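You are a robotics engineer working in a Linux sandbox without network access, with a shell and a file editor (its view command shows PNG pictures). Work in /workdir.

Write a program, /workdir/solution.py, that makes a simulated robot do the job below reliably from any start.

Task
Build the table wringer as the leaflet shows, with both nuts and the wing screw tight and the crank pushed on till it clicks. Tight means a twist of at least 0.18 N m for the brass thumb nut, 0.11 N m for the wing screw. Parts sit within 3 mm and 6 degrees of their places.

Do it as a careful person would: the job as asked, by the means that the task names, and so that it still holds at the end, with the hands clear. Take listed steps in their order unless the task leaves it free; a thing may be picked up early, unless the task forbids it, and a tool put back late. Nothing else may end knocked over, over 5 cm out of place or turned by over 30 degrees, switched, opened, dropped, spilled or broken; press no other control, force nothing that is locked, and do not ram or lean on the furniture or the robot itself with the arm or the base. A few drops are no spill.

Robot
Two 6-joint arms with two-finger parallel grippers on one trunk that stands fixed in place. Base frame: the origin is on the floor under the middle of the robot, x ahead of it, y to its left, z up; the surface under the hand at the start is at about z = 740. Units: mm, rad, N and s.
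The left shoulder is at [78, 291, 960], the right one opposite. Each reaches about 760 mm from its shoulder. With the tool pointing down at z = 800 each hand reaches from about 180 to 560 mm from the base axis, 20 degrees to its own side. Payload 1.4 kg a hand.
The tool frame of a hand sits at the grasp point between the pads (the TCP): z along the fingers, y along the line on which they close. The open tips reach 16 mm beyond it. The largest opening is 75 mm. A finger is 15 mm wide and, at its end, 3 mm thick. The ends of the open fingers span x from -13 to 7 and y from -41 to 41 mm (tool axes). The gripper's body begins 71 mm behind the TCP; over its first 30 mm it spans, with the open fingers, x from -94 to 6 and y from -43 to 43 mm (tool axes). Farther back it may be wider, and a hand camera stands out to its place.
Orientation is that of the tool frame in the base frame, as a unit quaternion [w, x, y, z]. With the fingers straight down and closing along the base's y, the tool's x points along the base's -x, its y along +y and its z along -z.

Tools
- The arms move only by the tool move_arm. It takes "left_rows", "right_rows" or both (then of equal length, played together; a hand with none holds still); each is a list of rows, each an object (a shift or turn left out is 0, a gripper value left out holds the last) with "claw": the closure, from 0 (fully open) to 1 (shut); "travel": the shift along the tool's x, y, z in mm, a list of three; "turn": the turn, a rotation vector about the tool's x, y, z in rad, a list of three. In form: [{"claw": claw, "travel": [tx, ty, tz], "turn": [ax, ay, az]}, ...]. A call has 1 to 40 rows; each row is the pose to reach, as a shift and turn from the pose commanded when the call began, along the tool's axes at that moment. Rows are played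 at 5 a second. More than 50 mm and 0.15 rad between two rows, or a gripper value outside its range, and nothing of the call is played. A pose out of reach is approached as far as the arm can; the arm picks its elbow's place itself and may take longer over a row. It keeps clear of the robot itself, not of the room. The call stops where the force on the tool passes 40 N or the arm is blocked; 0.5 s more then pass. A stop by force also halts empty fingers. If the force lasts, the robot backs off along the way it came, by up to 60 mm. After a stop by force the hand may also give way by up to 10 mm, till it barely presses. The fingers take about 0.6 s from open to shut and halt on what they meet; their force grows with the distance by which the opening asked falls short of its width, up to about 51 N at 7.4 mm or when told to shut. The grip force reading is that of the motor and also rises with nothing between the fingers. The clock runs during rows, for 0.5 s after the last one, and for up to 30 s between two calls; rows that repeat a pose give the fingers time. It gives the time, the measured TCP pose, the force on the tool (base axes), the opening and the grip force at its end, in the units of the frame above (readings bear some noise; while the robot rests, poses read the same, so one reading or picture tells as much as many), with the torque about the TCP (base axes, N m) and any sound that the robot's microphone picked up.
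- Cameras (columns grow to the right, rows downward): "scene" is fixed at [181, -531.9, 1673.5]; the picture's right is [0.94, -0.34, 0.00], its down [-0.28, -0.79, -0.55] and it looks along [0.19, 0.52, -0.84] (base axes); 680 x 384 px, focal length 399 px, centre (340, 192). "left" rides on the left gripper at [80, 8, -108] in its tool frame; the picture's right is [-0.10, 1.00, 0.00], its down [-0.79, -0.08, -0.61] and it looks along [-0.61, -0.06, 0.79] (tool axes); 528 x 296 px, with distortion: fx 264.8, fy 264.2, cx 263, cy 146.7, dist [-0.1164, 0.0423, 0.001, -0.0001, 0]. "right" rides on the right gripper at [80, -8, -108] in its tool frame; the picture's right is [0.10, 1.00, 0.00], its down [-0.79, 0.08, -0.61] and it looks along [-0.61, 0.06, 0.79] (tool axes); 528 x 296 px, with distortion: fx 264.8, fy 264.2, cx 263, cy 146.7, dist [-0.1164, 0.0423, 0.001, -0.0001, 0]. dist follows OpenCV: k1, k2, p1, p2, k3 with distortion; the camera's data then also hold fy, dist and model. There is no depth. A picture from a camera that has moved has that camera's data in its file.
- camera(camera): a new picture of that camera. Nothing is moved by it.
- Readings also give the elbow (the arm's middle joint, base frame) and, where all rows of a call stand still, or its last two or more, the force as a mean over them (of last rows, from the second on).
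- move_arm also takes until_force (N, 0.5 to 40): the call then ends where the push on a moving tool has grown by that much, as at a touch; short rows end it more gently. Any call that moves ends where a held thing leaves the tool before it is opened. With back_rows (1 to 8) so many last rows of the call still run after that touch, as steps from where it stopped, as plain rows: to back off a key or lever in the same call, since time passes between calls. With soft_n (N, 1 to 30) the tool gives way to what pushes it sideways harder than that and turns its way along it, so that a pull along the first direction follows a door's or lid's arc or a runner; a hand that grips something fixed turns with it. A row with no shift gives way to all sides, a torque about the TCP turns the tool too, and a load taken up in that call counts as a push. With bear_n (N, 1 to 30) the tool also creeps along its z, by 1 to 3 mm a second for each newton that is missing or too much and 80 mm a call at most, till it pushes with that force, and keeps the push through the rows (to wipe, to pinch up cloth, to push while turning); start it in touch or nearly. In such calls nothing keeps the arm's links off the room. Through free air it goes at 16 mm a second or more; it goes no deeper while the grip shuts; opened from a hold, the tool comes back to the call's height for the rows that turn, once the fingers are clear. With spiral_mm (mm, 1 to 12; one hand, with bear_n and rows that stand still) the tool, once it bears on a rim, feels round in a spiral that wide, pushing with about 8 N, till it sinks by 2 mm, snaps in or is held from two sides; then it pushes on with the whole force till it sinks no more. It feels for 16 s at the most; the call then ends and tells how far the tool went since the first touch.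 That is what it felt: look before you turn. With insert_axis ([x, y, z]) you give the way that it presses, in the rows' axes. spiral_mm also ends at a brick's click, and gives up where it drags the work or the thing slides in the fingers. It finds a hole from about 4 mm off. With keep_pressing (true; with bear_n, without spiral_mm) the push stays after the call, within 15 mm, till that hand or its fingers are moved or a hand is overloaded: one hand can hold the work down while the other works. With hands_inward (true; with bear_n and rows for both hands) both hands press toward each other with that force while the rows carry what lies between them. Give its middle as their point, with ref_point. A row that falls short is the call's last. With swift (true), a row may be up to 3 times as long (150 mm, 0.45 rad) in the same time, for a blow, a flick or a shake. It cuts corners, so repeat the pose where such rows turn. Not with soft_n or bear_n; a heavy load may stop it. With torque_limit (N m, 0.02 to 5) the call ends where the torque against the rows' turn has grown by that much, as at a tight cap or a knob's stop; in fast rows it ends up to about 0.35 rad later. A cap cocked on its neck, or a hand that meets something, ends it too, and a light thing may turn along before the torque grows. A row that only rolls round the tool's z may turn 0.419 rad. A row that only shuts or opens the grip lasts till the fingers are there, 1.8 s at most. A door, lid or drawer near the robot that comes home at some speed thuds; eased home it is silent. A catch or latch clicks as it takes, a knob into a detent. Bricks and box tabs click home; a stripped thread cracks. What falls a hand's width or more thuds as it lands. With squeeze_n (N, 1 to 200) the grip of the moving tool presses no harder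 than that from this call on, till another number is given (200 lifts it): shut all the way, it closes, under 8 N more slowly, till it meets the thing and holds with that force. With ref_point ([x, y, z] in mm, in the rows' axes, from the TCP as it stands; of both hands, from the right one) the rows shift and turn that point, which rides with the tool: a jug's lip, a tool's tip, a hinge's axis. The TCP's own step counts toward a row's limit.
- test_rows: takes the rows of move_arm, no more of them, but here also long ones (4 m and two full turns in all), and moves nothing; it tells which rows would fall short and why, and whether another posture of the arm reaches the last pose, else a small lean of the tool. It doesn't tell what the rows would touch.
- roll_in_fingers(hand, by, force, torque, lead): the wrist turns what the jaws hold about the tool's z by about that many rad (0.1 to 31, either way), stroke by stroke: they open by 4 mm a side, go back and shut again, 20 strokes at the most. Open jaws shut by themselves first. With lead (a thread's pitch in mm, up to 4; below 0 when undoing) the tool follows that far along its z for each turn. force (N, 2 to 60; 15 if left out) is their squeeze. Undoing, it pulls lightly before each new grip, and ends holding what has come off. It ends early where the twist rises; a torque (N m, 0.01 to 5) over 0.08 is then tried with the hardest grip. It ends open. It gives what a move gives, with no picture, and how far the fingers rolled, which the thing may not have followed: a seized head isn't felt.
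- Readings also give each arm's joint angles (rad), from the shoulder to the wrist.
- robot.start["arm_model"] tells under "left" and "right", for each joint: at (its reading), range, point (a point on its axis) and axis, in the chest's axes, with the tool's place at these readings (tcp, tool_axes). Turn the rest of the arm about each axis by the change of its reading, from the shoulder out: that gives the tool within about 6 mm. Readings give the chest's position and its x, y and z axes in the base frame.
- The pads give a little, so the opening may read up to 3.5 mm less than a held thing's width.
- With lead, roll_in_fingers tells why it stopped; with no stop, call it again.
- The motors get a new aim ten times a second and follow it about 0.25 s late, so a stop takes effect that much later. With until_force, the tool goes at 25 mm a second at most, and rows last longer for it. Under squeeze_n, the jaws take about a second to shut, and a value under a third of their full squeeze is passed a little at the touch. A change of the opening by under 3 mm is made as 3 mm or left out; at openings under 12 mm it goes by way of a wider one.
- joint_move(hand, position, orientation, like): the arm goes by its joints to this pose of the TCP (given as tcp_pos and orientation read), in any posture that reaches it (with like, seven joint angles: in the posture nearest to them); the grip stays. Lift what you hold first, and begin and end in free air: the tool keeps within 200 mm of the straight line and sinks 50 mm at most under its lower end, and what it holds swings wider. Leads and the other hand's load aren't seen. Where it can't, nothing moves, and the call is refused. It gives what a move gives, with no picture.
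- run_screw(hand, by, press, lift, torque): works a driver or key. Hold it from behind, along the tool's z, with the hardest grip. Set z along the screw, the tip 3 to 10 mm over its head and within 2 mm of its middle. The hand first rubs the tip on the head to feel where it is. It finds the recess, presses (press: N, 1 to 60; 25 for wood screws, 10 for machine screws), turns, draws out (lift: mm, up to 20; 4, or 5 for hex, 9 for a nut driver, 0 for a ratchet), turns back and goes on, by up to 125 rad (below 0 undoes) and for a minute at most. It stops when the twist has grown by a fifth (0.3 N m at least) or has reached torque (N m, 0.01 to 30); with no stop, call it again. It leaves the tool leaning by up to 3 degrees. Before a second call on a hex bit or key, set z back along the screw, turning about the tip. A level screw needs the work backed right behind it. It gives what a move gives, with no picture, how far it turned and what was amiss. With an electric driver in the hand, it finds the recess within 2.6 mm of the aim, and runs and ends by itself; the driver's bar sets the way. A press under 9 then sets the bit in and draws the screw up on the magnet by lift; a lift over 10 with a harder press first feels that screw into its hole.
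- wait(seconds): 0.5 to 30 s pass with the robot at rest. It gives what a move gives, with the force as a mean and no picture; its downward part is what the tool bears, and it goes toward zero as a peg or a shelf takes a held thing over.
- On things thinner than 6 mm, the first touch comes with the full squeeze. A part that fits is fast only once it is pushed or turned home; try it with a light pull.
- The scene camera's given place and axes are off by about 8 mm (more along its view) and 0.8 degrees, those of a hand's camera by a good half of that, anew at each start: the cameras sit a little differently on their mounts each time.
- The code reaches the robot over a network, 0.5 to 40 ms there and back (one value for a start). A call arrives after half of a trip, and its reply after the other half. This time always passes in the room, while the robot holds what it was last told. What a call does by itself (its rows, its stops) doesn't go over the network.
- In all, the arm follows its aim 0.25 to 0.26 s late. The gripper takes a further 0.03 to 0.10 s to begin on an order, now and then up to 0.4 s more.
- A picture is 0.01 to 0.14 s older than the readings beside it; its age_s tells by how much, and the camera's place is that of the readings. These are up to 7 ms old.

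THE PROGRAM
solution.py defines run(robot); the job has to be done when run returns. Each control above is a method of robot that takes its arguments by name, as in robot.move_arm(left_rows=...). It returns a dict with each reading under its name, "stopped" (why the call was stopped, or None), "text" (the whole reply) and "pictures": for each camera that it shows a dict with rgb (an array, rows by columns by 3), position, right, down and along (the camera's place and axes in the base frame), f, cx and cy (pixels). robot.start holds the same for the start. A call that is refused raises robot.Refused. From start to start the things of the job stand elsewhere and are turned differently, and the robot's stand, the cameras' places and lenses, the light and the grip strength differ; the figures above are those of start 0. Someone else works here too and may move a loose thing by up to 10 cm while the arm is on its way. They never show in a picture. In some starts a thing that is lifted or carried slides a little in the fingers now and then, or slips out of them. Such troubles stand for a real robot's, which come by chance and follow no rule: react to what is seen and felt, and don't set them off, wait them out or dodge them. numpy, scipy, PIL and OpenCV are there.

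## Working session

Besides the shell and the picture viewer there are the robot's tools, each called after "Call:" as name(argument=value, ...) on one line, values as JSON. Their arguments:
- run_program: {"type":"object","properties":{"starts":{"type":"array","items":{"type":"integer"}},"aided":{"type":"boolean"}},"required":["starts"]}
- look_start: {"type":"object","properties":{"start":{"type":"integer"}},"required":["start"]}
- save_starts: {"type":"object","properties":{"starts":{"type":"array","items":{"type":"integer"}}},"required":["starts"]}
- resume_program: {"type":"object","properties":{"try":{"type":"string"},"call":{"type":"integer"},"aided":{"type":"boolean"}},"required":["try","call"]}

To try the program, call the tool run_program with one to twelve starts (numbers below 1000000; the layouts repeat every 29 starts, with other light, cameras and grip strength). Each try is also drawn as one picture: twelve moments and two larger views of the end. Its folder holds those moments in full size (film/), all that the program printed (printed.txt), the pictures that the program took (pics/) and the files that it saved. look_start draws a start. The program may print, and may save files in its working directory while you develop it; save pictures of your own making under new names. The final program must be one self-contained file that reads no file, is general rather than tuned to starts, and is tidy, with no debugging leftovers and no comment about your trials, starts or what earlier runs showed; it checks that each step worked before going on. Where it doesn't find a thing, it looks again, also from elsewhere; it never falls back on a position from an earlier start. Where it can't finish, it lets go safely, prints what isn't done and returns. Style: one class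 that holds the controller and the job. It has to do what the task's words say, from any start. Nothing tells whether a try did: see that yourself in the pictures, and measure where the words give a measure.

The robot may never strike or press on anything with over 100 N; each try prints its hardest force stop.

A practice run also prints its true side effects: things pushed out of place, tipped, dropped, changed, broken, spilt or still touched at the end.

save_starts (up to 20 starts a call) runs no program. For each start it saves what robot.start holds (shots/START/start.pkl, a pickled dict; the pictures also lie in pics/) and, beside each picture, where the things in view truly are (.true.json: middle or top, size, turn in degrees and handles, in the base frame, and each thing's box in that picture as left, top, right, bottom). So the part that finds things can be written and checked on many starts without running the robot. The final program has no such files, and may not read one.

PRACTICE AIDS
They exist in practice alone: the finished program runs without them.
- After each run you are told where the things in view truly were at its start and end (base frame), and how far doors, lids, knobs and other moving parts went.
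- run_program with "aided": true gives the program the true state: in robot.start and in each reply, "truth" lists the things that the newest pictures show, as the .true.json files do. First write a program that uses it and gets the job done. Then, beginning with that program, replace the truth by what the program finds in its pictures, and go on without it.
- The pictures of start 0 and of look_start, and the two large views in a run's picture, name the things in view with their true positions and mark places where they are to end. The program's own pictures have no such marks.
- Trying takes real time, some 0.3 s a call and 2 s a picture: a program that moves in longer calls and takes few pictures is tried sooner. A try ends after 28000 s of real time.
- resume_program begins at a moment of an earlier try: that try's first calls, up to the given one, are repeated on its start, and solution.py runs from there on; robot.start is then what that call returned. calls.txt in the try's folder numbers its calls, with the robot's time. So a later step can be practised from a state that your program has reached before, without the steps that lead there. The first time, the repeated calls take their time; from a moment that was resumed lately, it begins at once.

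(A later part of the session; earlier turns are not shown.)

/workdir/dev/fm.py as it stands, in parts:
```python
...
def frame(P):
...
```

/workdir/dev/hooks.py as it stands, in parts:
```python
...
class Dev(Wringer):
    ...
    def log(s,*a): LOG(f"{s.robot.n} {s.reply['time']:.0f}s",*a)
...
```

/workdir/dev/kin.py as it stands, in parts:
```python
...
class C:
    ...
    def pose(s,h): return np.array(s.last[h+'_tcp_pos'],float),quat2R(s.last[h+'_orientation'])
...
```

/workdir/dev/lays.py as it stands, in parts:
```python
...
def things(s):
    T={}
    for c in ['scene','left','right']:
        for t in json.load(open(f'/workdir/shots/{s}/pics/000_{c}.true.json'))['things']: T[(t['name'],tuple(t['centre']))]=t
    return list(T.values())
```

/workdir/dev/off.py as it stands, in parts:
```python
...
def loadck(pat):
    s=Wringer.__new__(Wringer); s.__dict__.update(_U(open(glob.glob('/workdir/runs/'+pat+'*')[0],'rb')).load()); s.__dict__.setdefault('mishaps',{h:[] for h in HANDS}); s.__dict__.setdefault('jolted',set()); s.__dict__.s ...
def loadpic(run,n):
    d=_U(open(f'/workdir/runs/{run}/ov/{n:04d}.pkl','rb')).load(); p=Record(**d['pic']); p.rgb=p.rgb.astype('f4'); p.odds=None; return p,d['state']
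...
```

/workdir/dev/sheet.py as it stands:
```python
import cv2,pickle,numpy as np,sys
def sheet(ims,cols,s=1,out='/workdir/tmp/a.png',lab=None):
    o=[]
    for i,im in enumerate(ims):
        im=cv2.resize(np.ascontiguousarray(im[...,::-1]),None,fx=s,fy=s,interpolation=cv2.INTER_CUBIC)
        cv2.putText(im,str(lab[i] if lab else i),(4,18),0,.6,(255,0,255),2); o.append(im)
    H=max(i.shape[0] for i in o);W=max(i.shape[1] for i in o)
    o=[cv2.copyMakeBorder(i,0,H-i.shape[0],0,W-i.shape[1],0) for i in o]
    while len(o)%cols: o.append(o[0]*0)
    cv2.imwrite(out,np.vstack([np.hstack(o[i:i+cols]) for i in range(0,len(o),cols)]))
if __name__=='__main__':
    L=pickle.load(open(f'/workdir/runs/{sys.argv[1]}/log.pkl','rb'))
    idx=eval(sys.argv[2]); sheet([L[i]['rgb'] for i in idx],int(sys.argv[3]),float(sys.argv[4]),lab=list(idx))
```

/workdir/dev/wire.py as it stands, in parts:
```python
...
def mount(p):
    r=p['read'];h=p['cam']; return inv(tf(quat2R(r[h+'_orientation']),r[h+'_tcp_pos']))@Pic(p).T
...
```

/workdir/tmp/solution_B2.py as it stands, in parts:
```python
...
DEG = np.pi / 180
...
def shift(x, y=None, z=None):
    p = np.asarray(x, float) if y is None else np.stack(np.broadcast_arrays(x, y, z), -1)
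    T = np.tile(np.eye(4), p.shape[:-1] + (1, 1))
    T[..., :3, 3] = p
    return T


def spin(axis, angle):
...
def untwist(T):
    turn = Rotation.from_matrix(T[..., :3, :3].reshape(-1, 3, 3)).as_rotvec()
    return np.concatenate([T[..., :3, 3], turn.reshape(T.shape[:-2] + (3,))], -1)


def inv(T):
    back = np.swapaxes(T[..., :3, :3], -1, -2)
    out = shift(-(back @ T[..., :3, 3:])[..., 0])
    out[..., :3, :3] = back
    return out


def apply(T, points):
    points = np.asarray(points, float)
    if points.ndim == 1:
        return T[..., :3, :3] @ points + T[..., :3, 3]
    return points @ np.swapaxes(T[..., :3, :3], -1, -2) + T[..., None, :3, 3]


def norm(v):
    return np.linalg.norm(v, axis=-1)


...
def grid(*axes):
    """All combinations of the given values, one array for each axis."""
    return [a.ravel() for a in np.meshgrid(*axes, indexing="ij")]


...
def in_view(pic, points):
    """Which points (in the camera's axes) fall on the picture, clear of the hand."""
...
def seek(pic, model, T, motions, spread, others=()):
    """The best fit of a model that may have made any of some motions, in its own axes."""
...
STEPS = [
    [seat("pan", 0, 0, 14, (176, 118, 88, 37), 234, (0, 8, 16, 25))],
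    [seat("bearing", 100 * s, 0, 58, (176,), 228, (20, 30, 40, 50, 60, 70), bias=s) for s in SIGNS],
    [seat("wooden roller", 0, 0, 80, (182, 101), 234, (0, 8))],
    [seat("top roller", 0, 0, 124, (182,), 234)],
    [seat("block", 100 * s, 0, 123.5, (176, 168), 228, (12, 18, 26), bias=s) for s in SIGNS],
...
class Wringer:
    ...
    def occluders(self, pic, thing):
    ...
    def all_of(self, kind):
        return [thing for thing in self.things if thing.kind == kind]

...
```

View /workdir/tmp/a.png

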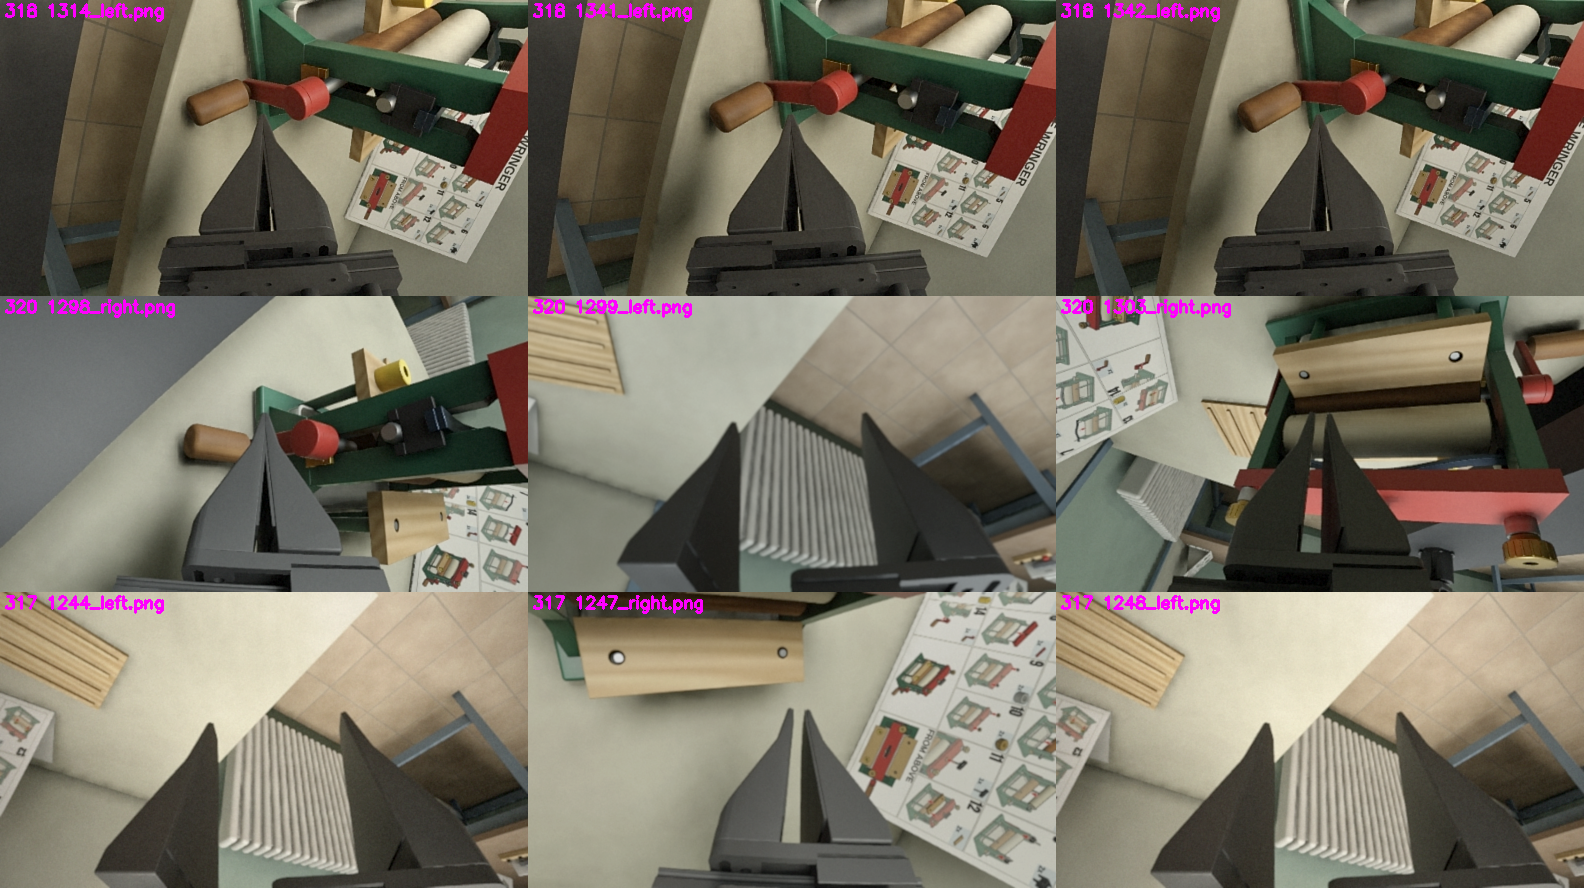

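View /workdir/tmp/b.png

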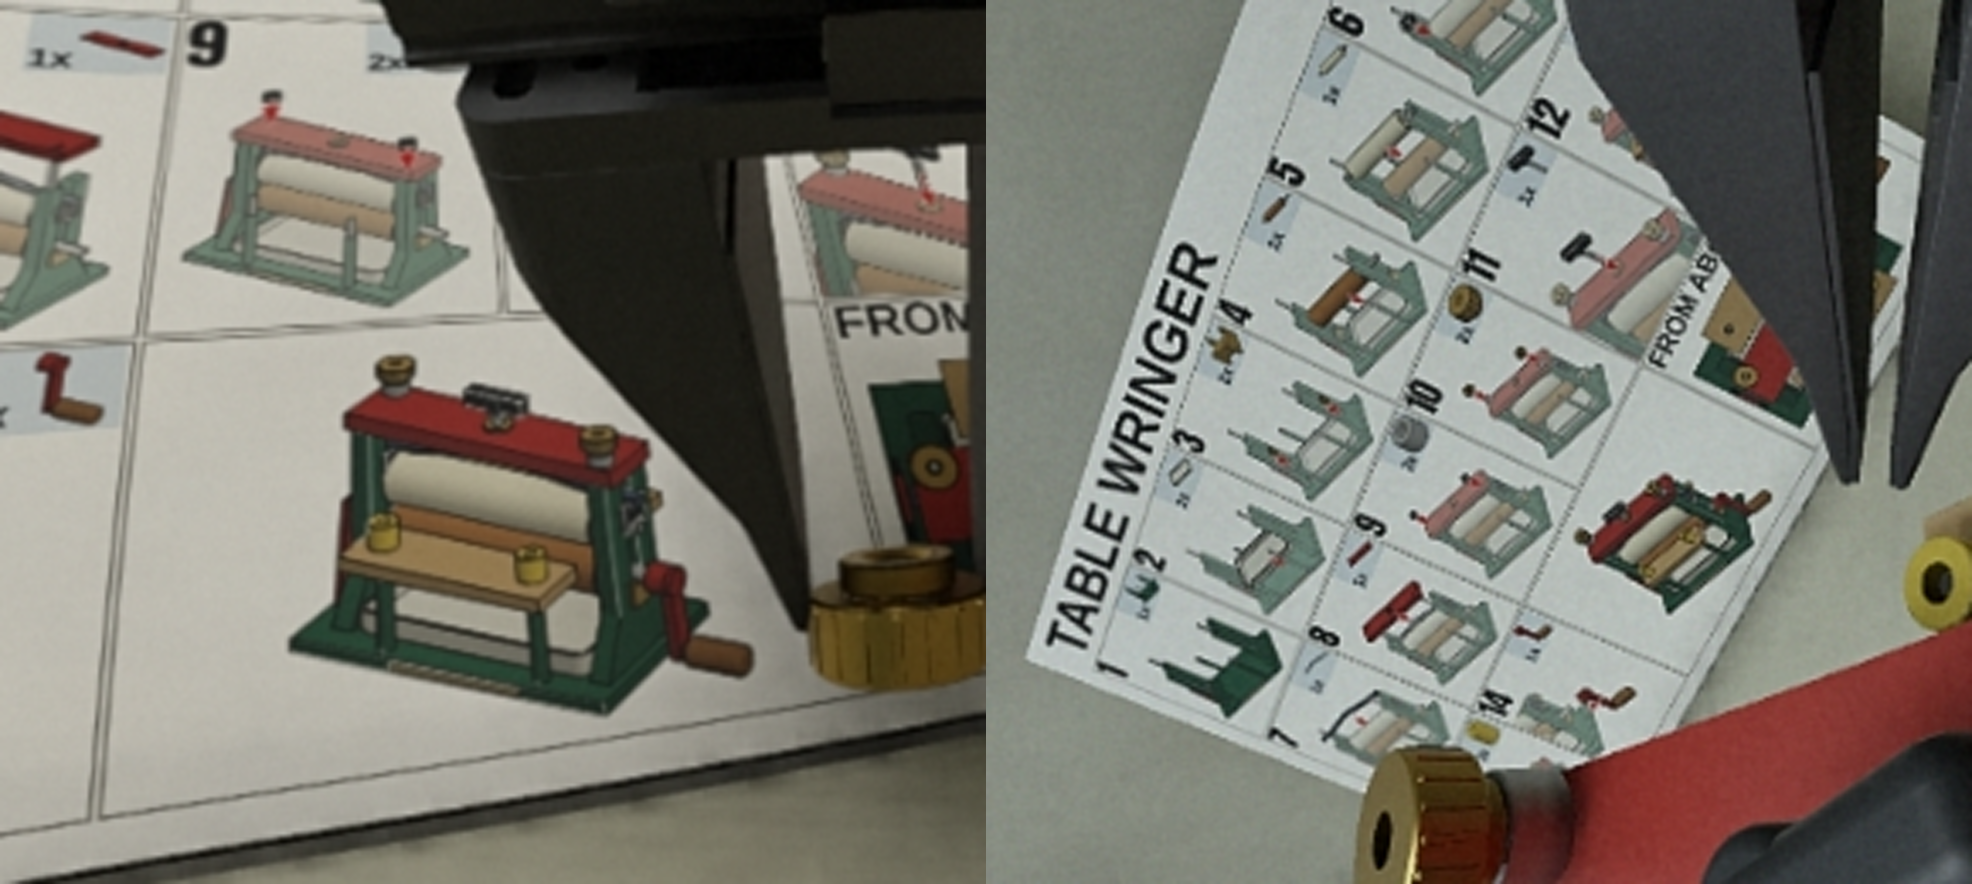

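```bash
cd /workdir; export OMP_NUM_THREADS=1; cat > /tmp/t1.py <<'E'
exec(open('/workdir/dev/off.py').read())
import re,os
spot=STEPS[-1][0]
for d in sorted(glob.glob('runs/05[02]_start*'))[int(sys.argv[1])::2]:
    run=os.path.basename(d); log=open(d+'/log.txt').read()
    ns=[int(f[-8:-4]) for f in sorted(glob.glob(d+'/ov/*.pkl'))][-16:]
    try: s=loadck(run+'/ck00')
    except Exception: continue
    out=[]
    for n in ns:
        p,st=loadpic(run,n); s.things=st['things']; s.errors=st['errors']; s.cov=st['cov']; s.mount=st['mount']; s.frame=s.things[0]; t=s.all_of('crank')[0]
        eye=s.eye(p); home=s.frame.pose@spot.pose
        if t.hand==p.hand:
            L=inv(home)@eye@inv(s.mount[p.hand])@t.held
            if norm(L[1:3,3])<15: out.append(f'H{untwist(L*np.array([1,1,1,0])+np.diag([0,0,0,1]))[3]/DEG:.0f}')
        elif t.seat:
            T=inv(eye)@t.pose
            if not in_view(p,apply(T,t.model.points)).mean()>.5: continue
            x,y,a,b=grid(np.arange(-3,16,3),(-1.5,0,1.5),np.arange(-30,31,3)*DEG,(0,7*DEG))
            f=seek(p,t.model,inv(eye)@home,shift(x,0,y)@spin('x',a)@spin('z',b),np.diag([2,2,2,.003,.001,.001]),s.occluders(p,t))
            L=inv(home)@eye@f.T; v=untwist(L)
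            out.append(f'[{v[3]/DEG:.0f} x{L[0,3]:.0f} s{f.share:.2f} n{f.count:.0f}]')
    if out: print(run,' '.join(out),flush=True)
E
python3 /tmp/t1.py 0 & python3 /tmp/t1.py 1; wait; grep -h "PLAN crank" runs/052_start*/log.txt | cut -c1-150 | tail -22
```

```text
050_start291 H51 H52 [-6 x6 s0.88 n103] [-3 x0 s0.93 n147] [-3 x0 s0.95 n107] [0 x-0 s0.00 n0]
050_start290 H41 H40 [18 x6 s0.64 n185] [-0 x-0 s0.91 n214] [-0 x-0 s0.91 n214] [-0 x-0 s0.90 n214] [0 x0 s0.00 n0] [0 x0 s0.00 n0]
050_start294 H31 H31 [2 x6 s0.94 n115] [-0 x-0 s0.89 n121] [-1 x-0 s0.95 n93] [0 x-0 s0.00 n0]
050_start295 H31 H30 [10 x8 s0.75 n96] [-5 x0 s0.83 n92] [-5 x1 s0.84 n97] [-5 x1 s0.82 n95] [0 x0 s0.00 n0] [-5 x2 s0.94 n61] [-3 x3 s0.81 n32]
050_start298 H40 H41 [3 x7 s0.87 n104] [-1 x0 s0.78 n123] [-1 x0 s0.77 n124] [-1 x0 s0.79 n124] [0 x-0 s0.00 n0] [0 x-0 s0.00 n0]
052_start300 H32 H31 [3 x6 s0.83 n152] [-0 x2 s0.86 n167] [-0 x1 s0.86 n167] [-1 x1 s0.83 n171]
050_start299 [-11 x16 s0.26 n138] [-12 x16 s0.32 n105] [-10 x16 s0.38 n113] [-15 x12 s0.34 n141] H21 H21 [0 x6 s0.85 n179] [-0 x-2 s0.86 n224] [-0 x-1 s0.88 n222] [-0 x-0 s0.88 n222] [-0 x-0 s0.94 n43] [0 x0 s0.00 n0]
052_start304 H32 H32 [12 x6 s0.90 n112] [1 x0 s0.92 n142] [1 x-1 s0.93 n77]
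052_start301 H31 H31 [7 x6 s0.89 n98] [-2 x2 s0.97 n120] [-2 x1 s0.97 n117] [-2 x1 s0.97 n117] [0 x0 s0.00 n0] [0 x-0 s0.00 n0]
052_start306 H31 H31 [5 x5 s0.86 n150] [3 x1 s0.87 n156] [3 x1 s0.87 n156] [3 x1 s0.90 n156]
052_start303 H31 H31 [11 x6 s0.87 n162] [10 x0 s0.87 n174] [10 x0 s0.86 n174] [10 x0 s0.85 n174] [10 x0 s0.86 n175]
052_start308 H52 H52 [-9 x7 s0.65 n86] [-1 x-0 s0.92 n109] [4 x1 s0.78 n114]
052_start305 H31 H30 [19 x10 s0.88 n112] [3 x2 s0.93 n123] [3 x1 s0.96 n124] [3 x1 s0.94 n124]
052_start309 H31 H31 [6 x12 s0.52 n204] [0 x-0 s0.92 n190] [0 x-0 s0.91 n190] [-0 x-0 s1.00 n12] [0 x3 s1.00 n15] [0 x0 s0.00 n0] [0 x-0 s0.00 n0]
052_start311 H51 H51 [19 x-1 s0.90 n141] [0 x0 s0.00 n0]
1154 2043s PLAN crank right cost 3.6 tilt 10 zz 1.0>0.50 at [15.4 29.   0. ] [ 298.9 -281.7  751.9] -> [312.3 122.9 820. ] cpu 1.1
1153 2038s PLAN crank right cost 2.6 tilt 10 zz 1.0>1.00 at [15.4 29.   0. ] [ 277.6 -329.8  751.9] -> [235.1 141.1 751.9] cpu 1.6
1153 2038s PLAN crank left cost 4.5 tilt 10 zz 1.0>0.50 at [15.4 29.   0. ] [235.1 141.1 751.9] -> [446.4 113.8 820. ] cpu 1.6
1167 2065s PLAN crank left cost 4.0 tilt 10 zz 1.0>0.50 at [15.4 29.   0. ] [235.2 140.7 751.9] -> [446.4 113.8 820. ] cpu 0.6
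1133 1964s PLAN crank right cost 3.6 tilt 10 zz 1.0>0.50 at [15.4 29.   0. ] [ 302.6 -221.5  751.9] -> [298.1 107.6 820. ] cpu 1.4
1171 2080s PLAN crank right cost 4.8 tilt 0 zz 1.0>0.50 at [15.4 29.   3. ] [ 269.  -268.   751.9] -> [271.8 -38.  820. ] cpu 2.5
1173 2076s PLAN crank right cost 3.5 tilt -10 zz 1.0>1.00 at [15.4 21.5  3. ] [ 242.3 -184.4  751.9] -> [295.1 -68.9 751.9] cpu 1.3
1173 2076s PLAN crank left cost 4.4 tilt 10 zz 1.0>0.50 at [15.4 29.   0. ] [295.1 -68.9 751.9] -> [489.7 248.2 820. ] cpu 1.3
1188 2099s PLAN crank left cost 3.9 tilt 10 zz 1.0>0.50 at [15.4 29.   0. ] [295.2 -69.3 751.9] -> [489.7 248.2 820. ] cpu 0.6
1115 1981s PLAN crank right cost 4.3 tilt 0 zz 1.0>0.50 at [15.4 29.   3. ] [ 269.  -220.4  751.9] -> [298.6 141.5 820. ] cpu 1.2
1134 2008s PLAN crank right cost 7.6 tilt -10 zz 1.0>0.77 at [15.4 21.5  3. ] [ 190.4 -340.9  751.9] -> [285.8 -12.1 820. ] cpu 2.0
1183 2208s PLAN crank right cost 2.6 tilt 0 zz 1.0>1.00 at [15.4 21.   0. ] [ 271.5 -334.4  751.9] -> [ 265.2 -133.4  751.9] cpu 2.8
1183 2208s PLAN crank left cost 5.1 tilt 10 zz 1.0>0.50 at [15.4 29.   0. ] [ 265.2 -133.4  751.9] -> [452.7 187.9 820. ] cpu 2.8
1199 2242s PLAN crank left cost 4.6 tilt 10 zz 1.0>0.50 at [15.4 29.   0. ] [ 264.4 -137.2  751.9] -> [452.7 187.9 820. ] cpu 0.5
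1163 1952s PLAN crank right cost 7.6 tilt -10 zz 1.0>0.77 at [15.4 21.5  3. ] [ 192.3 -257.9  751.9] -> [280.9 -69.4 820. ] cpu 2.3
```

```bash
cd /workdir; sed -n '111,268p' src/i_motion.py; sed -n '60,131p' src/g_filter.py; grep -n "def softness" -A12 src/*.py; grep -n "def hand_balls" -A26 src/*.py
```

```text
    def set_fingers(self, hand, opening, **options):
        self.play(hand, [self.order[hand]], float(np.clip(opening, 0, OPEN)), hold=1, **options)

    def look(self, hand):
        pic = picture(self.robot.camera(camera=hand)["pictures"][hand])
        pic.hand, pic.q = hand, inverse(hand, pic.given @ inv(self.given[hand]))[0]
        pic.hidden = hand_mask(pic, self.mount[hand], self.width(hand))
        return pic

    # -- clearance and paths --------------------------------------------------------------------

    def balls(self, hand, tools, opening):
        """The centres (for each tool pose) and the radii of the balls round a hand and its arm."""
        own, frames = hand_balls(hand, round(opening)), links(hand, inverse(hand, tools)[0])
        arm = np.stack([apply(frames[link], centre) for link, centre, _ in ARM_BALLS], -2)
        return (np.concatenate([apply(tools, own[:, :3]), arm], -2),
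                np.r_[own[:, 3], [radius for *_, radius in ARM_BALLS]])

    def gaps(self, points, but=()):
        """How far points (in groups) are from the things on the table."""
        gap = np.full(points.shape[:-1], FAR)
        low, high = points.min(-2), points.max(-2)
        for thing in self.things:
            if thing.hand or thing.lost or any(thing is other for other in but):
                continue
            corners = apply(thing.pose, thing.model.corners)
            a, b = corners.min(0) - FAR, corners.max(0) + FAR
            rows = np.flatnonzero(((high > a) & (low < b)).all(-1))
            i, j = np.nonzero(((points[rows] > a) & (points[rows] < b)).all(-1))
            near = rows[i], j
            gap[near] = np.minimum(gap[near], distance(thing.model, apply(inv(thing.pose), points[near])))
        return gap

    def clearance(self, hand, tools, opening, but=(), load=None, alone=False):
        """The least gap round the hand, and what it holds, at each of a stack of poses."""
        centres, radii = self.balls(hand, tools, opening)
        if load:
            points = apply(PIVOTS @ load.held if load.askew else load.held, skin(load.kind)).reshape(-1, 3)
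            centres = np.concatenate([centres, apply(tools, points)], 1)
            radii = np.r_[radii, np.zeros(len(points))]
        x, y, z = np.moveaxis(centres, -1, 0)
        body = np.min([np.maximum(np.maximum(x - 173, z - 872), abs(y) - 500), np.hypot(x - 30, y) - 70,
                       np.maximum(np.hypot(x - 60, abs(y) - 300) - 75, z - 1040)], 0)
        camera = apply(inv(links(hand, inverse(hand, tools)[0])[0]) @ tools, (87, 0, -117))
        floor = (z - np.minimum(radii, 13)).min(1) - TABLE
        gaps = self.gaps(centres, but)
        gap = np.min([(gaps - radii * (gaps < FAR - 1)).min(1), 3 * (body - radii).min(1),
                      2 * (norm(camera[:, :2]) - 65), floor + 5 * np.clip(floor - 1, 0, 1)], 0)
        if alone:
            return gap
        others, sizes = self.balls(OTHER[hand], self.tool(OTHER[hand]), OPEN)
        others = others[sizes > 20][None, :, None] - centres[:, None, radii > 20]
        return np.minimum(gap, (norm(others) - 115).min((1, 2)))

    def route(self, hand, goal, wanted):
        """Rows on a clear way to a pose, or None. Two trees of paths grow till they meet.

        Away from both ends the gap has to grow to the one wanted, the faster the wider that is."""
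        load = self.load[hand]
        opening = self.width(hand) if load else self.opening[hand]
        ends = np.array([self.truly(hand, self.order[hand]), goal])
        room = self.clearance(hand, ends, opening, load=load)
        q = inverse(hand, np.array([self.order[hand], self.aim(hand, goal)]))[0]
        start, end = np.clip(q, -JOINT_LIMITS, JOINT_LIMITS)

        def extend(a, b):
            q = np.linspace(a, b, int(joint_span(a, b) / 18) + 2)[1:]
            tools = true_tool(hand, q, self.errors[hand])
            gap = self.clearance(hand, tools, opening, load=load)
            away = norm(tools[:, None, :3, 3] - ends[:, :3, 3])
            clear = gap >= np.minimum((np.minimum(room, 12) - 2 + min(wanted, 26) / 50 * away).min(1), wanted)
            return Record(q=q[:np.argmin(np.r_[clear, False])], gap=gap, whole=clear.all())

        trees, path = ([[start]], [[end]]), [start, end] if extend(start, end).whole else None
        for turn, target in enumerate(self.postures(hand, start, end) if path is None else ()):
            for tree in trees[::1 - 2 * (turn % 2)]:
                chain = tree[np.argmin(joint_span(np.array([c[-1] for c in tree]), target))]
                grown = extend(chain[-1], target)
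                if not len(grown.q):
                    break
                target = grown.q[-1 if grown.whole else len(grown.q) * 2 // 3]
                tree.append(chain + [target])
            else:
                if grown.whole:
                    path = trees[0][-1] + trees[1][-1][-2::-1]
                    break
        if path is None:
            return None
        for _ in range(24 * (len(path) > 2)):
            i, j = sorted(self.random.choice(len(path) - 1, 2, replace=False))
            a, b = (path[k] + (path[k + 1] - path[k]) * self.random.random() for k in (i, j))
            if extend(a, b).whole:
                path = path[:i + 1] + [a, b] + path[j + 1:]
        q = np.concatenate([[start]] + [np.linspace(a, b, int(joint_span(a, b) / 12) + 2)[1:]
                                        for a, b in zip(path, path[1:])])
        return self.pace(hand, q, self.clearance(hand, true_tool(hand, q, self.errors[hand]),
                                                 opening, load=load))

    def postures(self, hand, start, end, count=300):
        """Random joint angles above the way between two postures, the first ones near to it."""
        share = np.clip(self.random.uniform(-0.4, 1.4, (count, 1)), 0, 1)
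        spread = np.minimum(0.4 + np.arange(count) / 80, 1.6)[:, None]
        noise = self.random.normal(size=(count, 6)) * spread * (40, 40, 0, 0.2, 0.2, 0.35)
        noise[:, 2] = self.random.uniform(20, 260, count)
        q = inverse(hand, shift(noise[:, :3]) @ forward(hand, start + share * (end - start))
                    @ twist(noise * (0, 0, 0, 1, 1, 1)))[0]
        q[:, 3] = np.minimum(q[:, 3], 1.45 - max(self.errors[hand][3], 0))
        return q[self.reach(hand, true_tool(hand, q, self.errors[hand])) > 0.05]

    @staticmethod
    def pace(hand, q, gap):
        """Spreads rows over a path of joint angles, the closer the less room there is."""
        tools = forward(hand, q)
        v = untwist(inv(tools[:-1]) @ tools[1:])
        step = np.clip(1.3 * np.minimum(gap[1:], gap[:-1]), 12, 32)
        rows = np.r_[0, np.cumsum(np.maximum(norm(v[:, :3]) / step, norm(v[:, 3:]) / 0.1) + 1e-6)]
        at = np.linspace(0, rows[-1], int(rows[-1]) + 2)[1:]
        return forward(hand, np.stack([np.interp(at, rows, joint) for joint in q.T], 1))

    def travel(self, hand, goal, opening=None):
        """Goes to a pose in free air; the other hand makes room first."""
        if norm(self.reading(OTHER[hand])[:3, 3] - PARKED[OTHER[hand]][:3, 3]) > 60:
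            self.go(OTHER[hand], PARKED[OTHER[hand]])
        self.go(hand, goal, opening)

    def roomy(self, hand, tool, openings):
        """The nearest pose at or above a pose where the fingers have room to change their opening."""
        stops = np.array([tool] + [self.raised(hand, tool, mm) for mm in (15, 30, 45, 65)])
        room = np.min([self.clearance(hand, stops, w) for w in np.linspace(*openings, 7)], 0)
        best = np.argmax(np.where(self.reach(hand, stops) > 0.01, np.minimum(room, 8), -FAR))
        return stops[best] if best else tool

    def go(self, hand, goal, opening=None):
        """The fingers narrow as the hand sets out, and widen as it arrives."""
        stop, narrow = goal, None if opening is None else min(opening, self.opening[hand])
        if narrow != opening:
            stop = self.roomy(hand, goal, (narrow, opening))
        elif opening is not None:
            here = self.truly(hand, self.order[hand])
            start = self.roomy(hand, here, (self.opening[hand], opening))
            if start is not here:
                self.move(hand, start, 12, hold=0)
            self.opening[hand] = opening
        long_load = self.load[hand] and self.load[hand].model.radius > 70
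        for wanted in (44, 32, 22, 13, 6)[0 if long_load else 2:]:
            rows = self.route(hand, stop, wanted)
            if rows is not None:
                break
        else:
            raise Setback(f"the {hand} hand finds no clear way")
        if not self.play(hand, self.line(self.order[hand], rows, 48), narrow, 2 * (narrow == opening)):
            raise self.halted(hand)
        if narrow != opening:
            self.set_fingers(hand, opening)
        if stop is not goal:
            self.move(hand, goal, 12)


    def forget_local(self, hand, q):
        """The local part of an arm's error holds only near the posture where it was seen."""
        keep = np.exp(-norm(q - self.seen_at[hand]) / 0.5)
        self.seen_at[hand] = q
        rows = np.arange(len(self.cov))[self.arm_slot[hand]][LOCAL]
        self.errors[hand][LOCAL] *= keep
        self.cov[rows] *= keep
        self.cov[:, rows] *= keep
        self.cov[rows, rows] += (1 - keep ** 2) * ARM_SPREAD[LOCAL] ** 2

    def shake(self, hand, rad):
        """Allows for the play in an arm's joints having shifted."""
        rows = np.arange(len(self.cov))[self.arm_slot[hand]][LOCAL]
        self.cov[rows, rows] += (rad * np.array([0.4, 0.4, 0.4, 1, 1, 1])) ** 2

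    def eye(self, pic):
        return true_tool(pic.hand, pic.q, self.errors[pic.hand]) @ self.mount[pic.hand]

    def expect(self, pic, thing):
        """The thing's pose in the camera's axes, and its derivative by the filter's state."""
        self.forget_local(pic.hand, pic.q)
        nudges = 1e-3 * ARM_SPREAD
        errors = self.errors[pic.hand] + np.r_[[0 * nudges], np.diag(nudges)]
        T = inv(true_tool(pic.hand, pic.q, errors) @ self.mount[pic.hand]) @ thing.pose
        H = np.zeros((6, len(self.cov)))
        H[:, self.arm_slot[pic.hand]] = untwist(inv(T[0]) @ T[1:]).T / nudges
        H[:3, thing.slot:thing.slot + 2] = thing.pose[:2, :3].T
        H[3:, thing.slot + 2] = thing.pose[2, :3]
        return T[0], H

    def occluders(self, pic, thing):
        back = inv(self.eye(pic))
        others = [(o.model, back @ o.pose) for o in self.things
                  if o is not thing and not o.hand and not o.lost]
        load = self.load[pic.hand]
        if inv(back)[0, 3] < SHELF.high[0]:
            others.append((SHELF, back))
        if load and load is not thing:
            others.append((load.model, inv(self.mount[pic.hand]) @ load.held))
        return others

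    def measure(self, pic, thing, start=None, least=0.55):
        """Fits a resting thing in a picture; a good fit goes into the filter."""
        expected, H = self.expect(pic, thing)
        sight = inv(expected)[:3, 3] - thing.model.middle
        floor = np.diag([0.12 ** 2] * 3 + [(0.08 * DEG) ** 2] * 3) + thing.model.slack
        floor[:3, :3] += np.outer(sight, sight) * 0.003 ** 2
        spread = H @ self.cov @ H.T + floor
        blur = np.sqrt(np.trace(spread[:3, :3]) + np.trace(spread[3:, 3:]) * thing.model.radius ** 2 / 3)
        reach = np.clip(1.5 * blur * pic.focal[0] / norm(sight), 3, 10 if start is None else 6)
        reaches = [r for r in (reach, 0.55 * reach) if r > 2.5] + [2.5]
        fit = fit_edges(pic, thing.model, expected, spread, self.occluders(pic, thing), start, reaches)
        miss = untwist(inv(expected) @ fit.T)
        fit.surprise = miss @ np.linalg.solve(spread, miss)
        fit.good = fit.share >= least and fit.count >= 12 and fit.surprise < 60
        if fit.good:
            damp = np.linalg.inv(2 * np.eye(6) + fit.info @ floor)
            info, pull = damp @ fit.info, damp @ (fit.info + np.linalg.inv(spread)) @ miss
            gain = self.cov @ H.T @ np.linalg.inv(np.eye(6) + info @ (spread - floor))
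            self.cov -= gain @ info @ H @ self.cov
            self.cov = (self.cov + self.cov.T) / 2
            self.correct(gain @ pull)
        return fit

    def correct(self, change):
        for hand in HANDS:
            self.errors[hand] += change[self.arm_slot[hand]]
        for thing in self.things:
            dx, dy, turn = change[thing.slot:thing.slot + 3]
            thing.pose = shift(dx, dy, 0) @ about(thing.pose[:3, 3], spin("z", turn)) @ thing.pose

src/c_arm.py:66:def softness(hand, tools, way):
src/c_arm.py-67-    """Roughly how far (mm) the fingertips give way for each newton that pushes them along a way."""
src/c_arm.py-68-    q = inverse(hand, tools)[0][..., None, :]
src/c_arm.py-69-    levers = (apply(forward(hand, q + 1e-3 * np.eye(6)), (0, 0, 16)) - apply(forward(hand, q), (0, 0, 16))) @ way
src/c_arm.py-70-    return 1e3 * levers ** 2 @ (1 / STIFFNESS)
src/c_arm.py-71-
src/c_arm.py-72-
src/c_arm.py-73-def true_tool(hand, q, errors):
src/c_arm.py-74-    """Where the tool truly is when the joints read q."""
src/c_arm.py-75-    frames = links(hand, q)
src/c_arm.py-76-    torques = []
src/c_arm.py-77-    for joint, axis in enumerate((1, 1, 1, 0)):
src/c_arm.py-78-        lever = sum(mass * (apply(T, centre) - frames[joint][..., :3, 3])
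src/c_arm.py:110:def hand_balls(hand, width):
src/c_arm.py-111-    """The hand as balls (x, y, z, radius) in the tool's axes."""
src/c_arm.py-112-    balls = []
src/c_arm.py-113-    for z in (14.6, 10, 5, 0, -5, -11, -17, -24, -31, -39, -48, -56):
src/c_arm.py-114-        reach, thick = (np.interp(-z, -FINGER[:, 0], FINGER[:, k]) for k in (1, 2))
src/c_arm.py-115-        r = min(thick / 2, 9)
src/c_arm.py-116-        for x in np.linspace(reach + r, FINGER_BACK - r, int((FINGER_BACK - reach) / (r + 2)) + 1):
src/c_arm.py-117-            for y in {r, thick - r}:
src/c_arm.py-118-                balls += [(x, side * (width / 2 + y), z, r) for side in (1, -1)]
src/c_arm.py-119-    balls += [(x, y, z, 9) for x in np.linspace(-85, -2, 7) for y in np.linspace(-40, 40, 7)
src/c_arm.py-120-              for z in (-66, -78)]
src/c_arm.py-121-    balls += [(-44, 0, z, 33) for z in (-105, -130, -155, -180)]
src/c_arm.py-122-    eye = 8 * SIDE[hand]
src/c_arm.py-123-    balls += [(x, eye * x / 80, -117, 9) for x in (0, 15, 30, 45, 60, 72)]
src/c_arm.py-124-    balls.append((87, eye, -117, 21))
src/c_arm.py-125-    return np.array(balls)
src/c_arm.py-126-
src/c_arm.py-127-
src/c_arm.py-128-# Balls round the forearm and the wrist: link, centre and radius.
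src/c_arm.py-129-ARM_BALLS = [(1, (x, 0, 60), 40) for x in (40, 90, 140, 195)] + [
src/c_arm.py-130-    (1, (245, 20, 60), 38), (1, (245, -20, 60), 38),
src/c_arm.py-131-    (2, (0, 0, -35), 36), (2, (0, 0, -74), 36), (2, (35, 0, -74), 33), (2, (62, 0, -74), 33)] + [
src/c_arm.py-132-    (2, (87, 20 * np.sin(a), 20 * np.cos(a) - 74), 14) for a in np.arange(8) * 45 * DEG]
src/c_arm.py-133-
src/c_arm.py-134-
```

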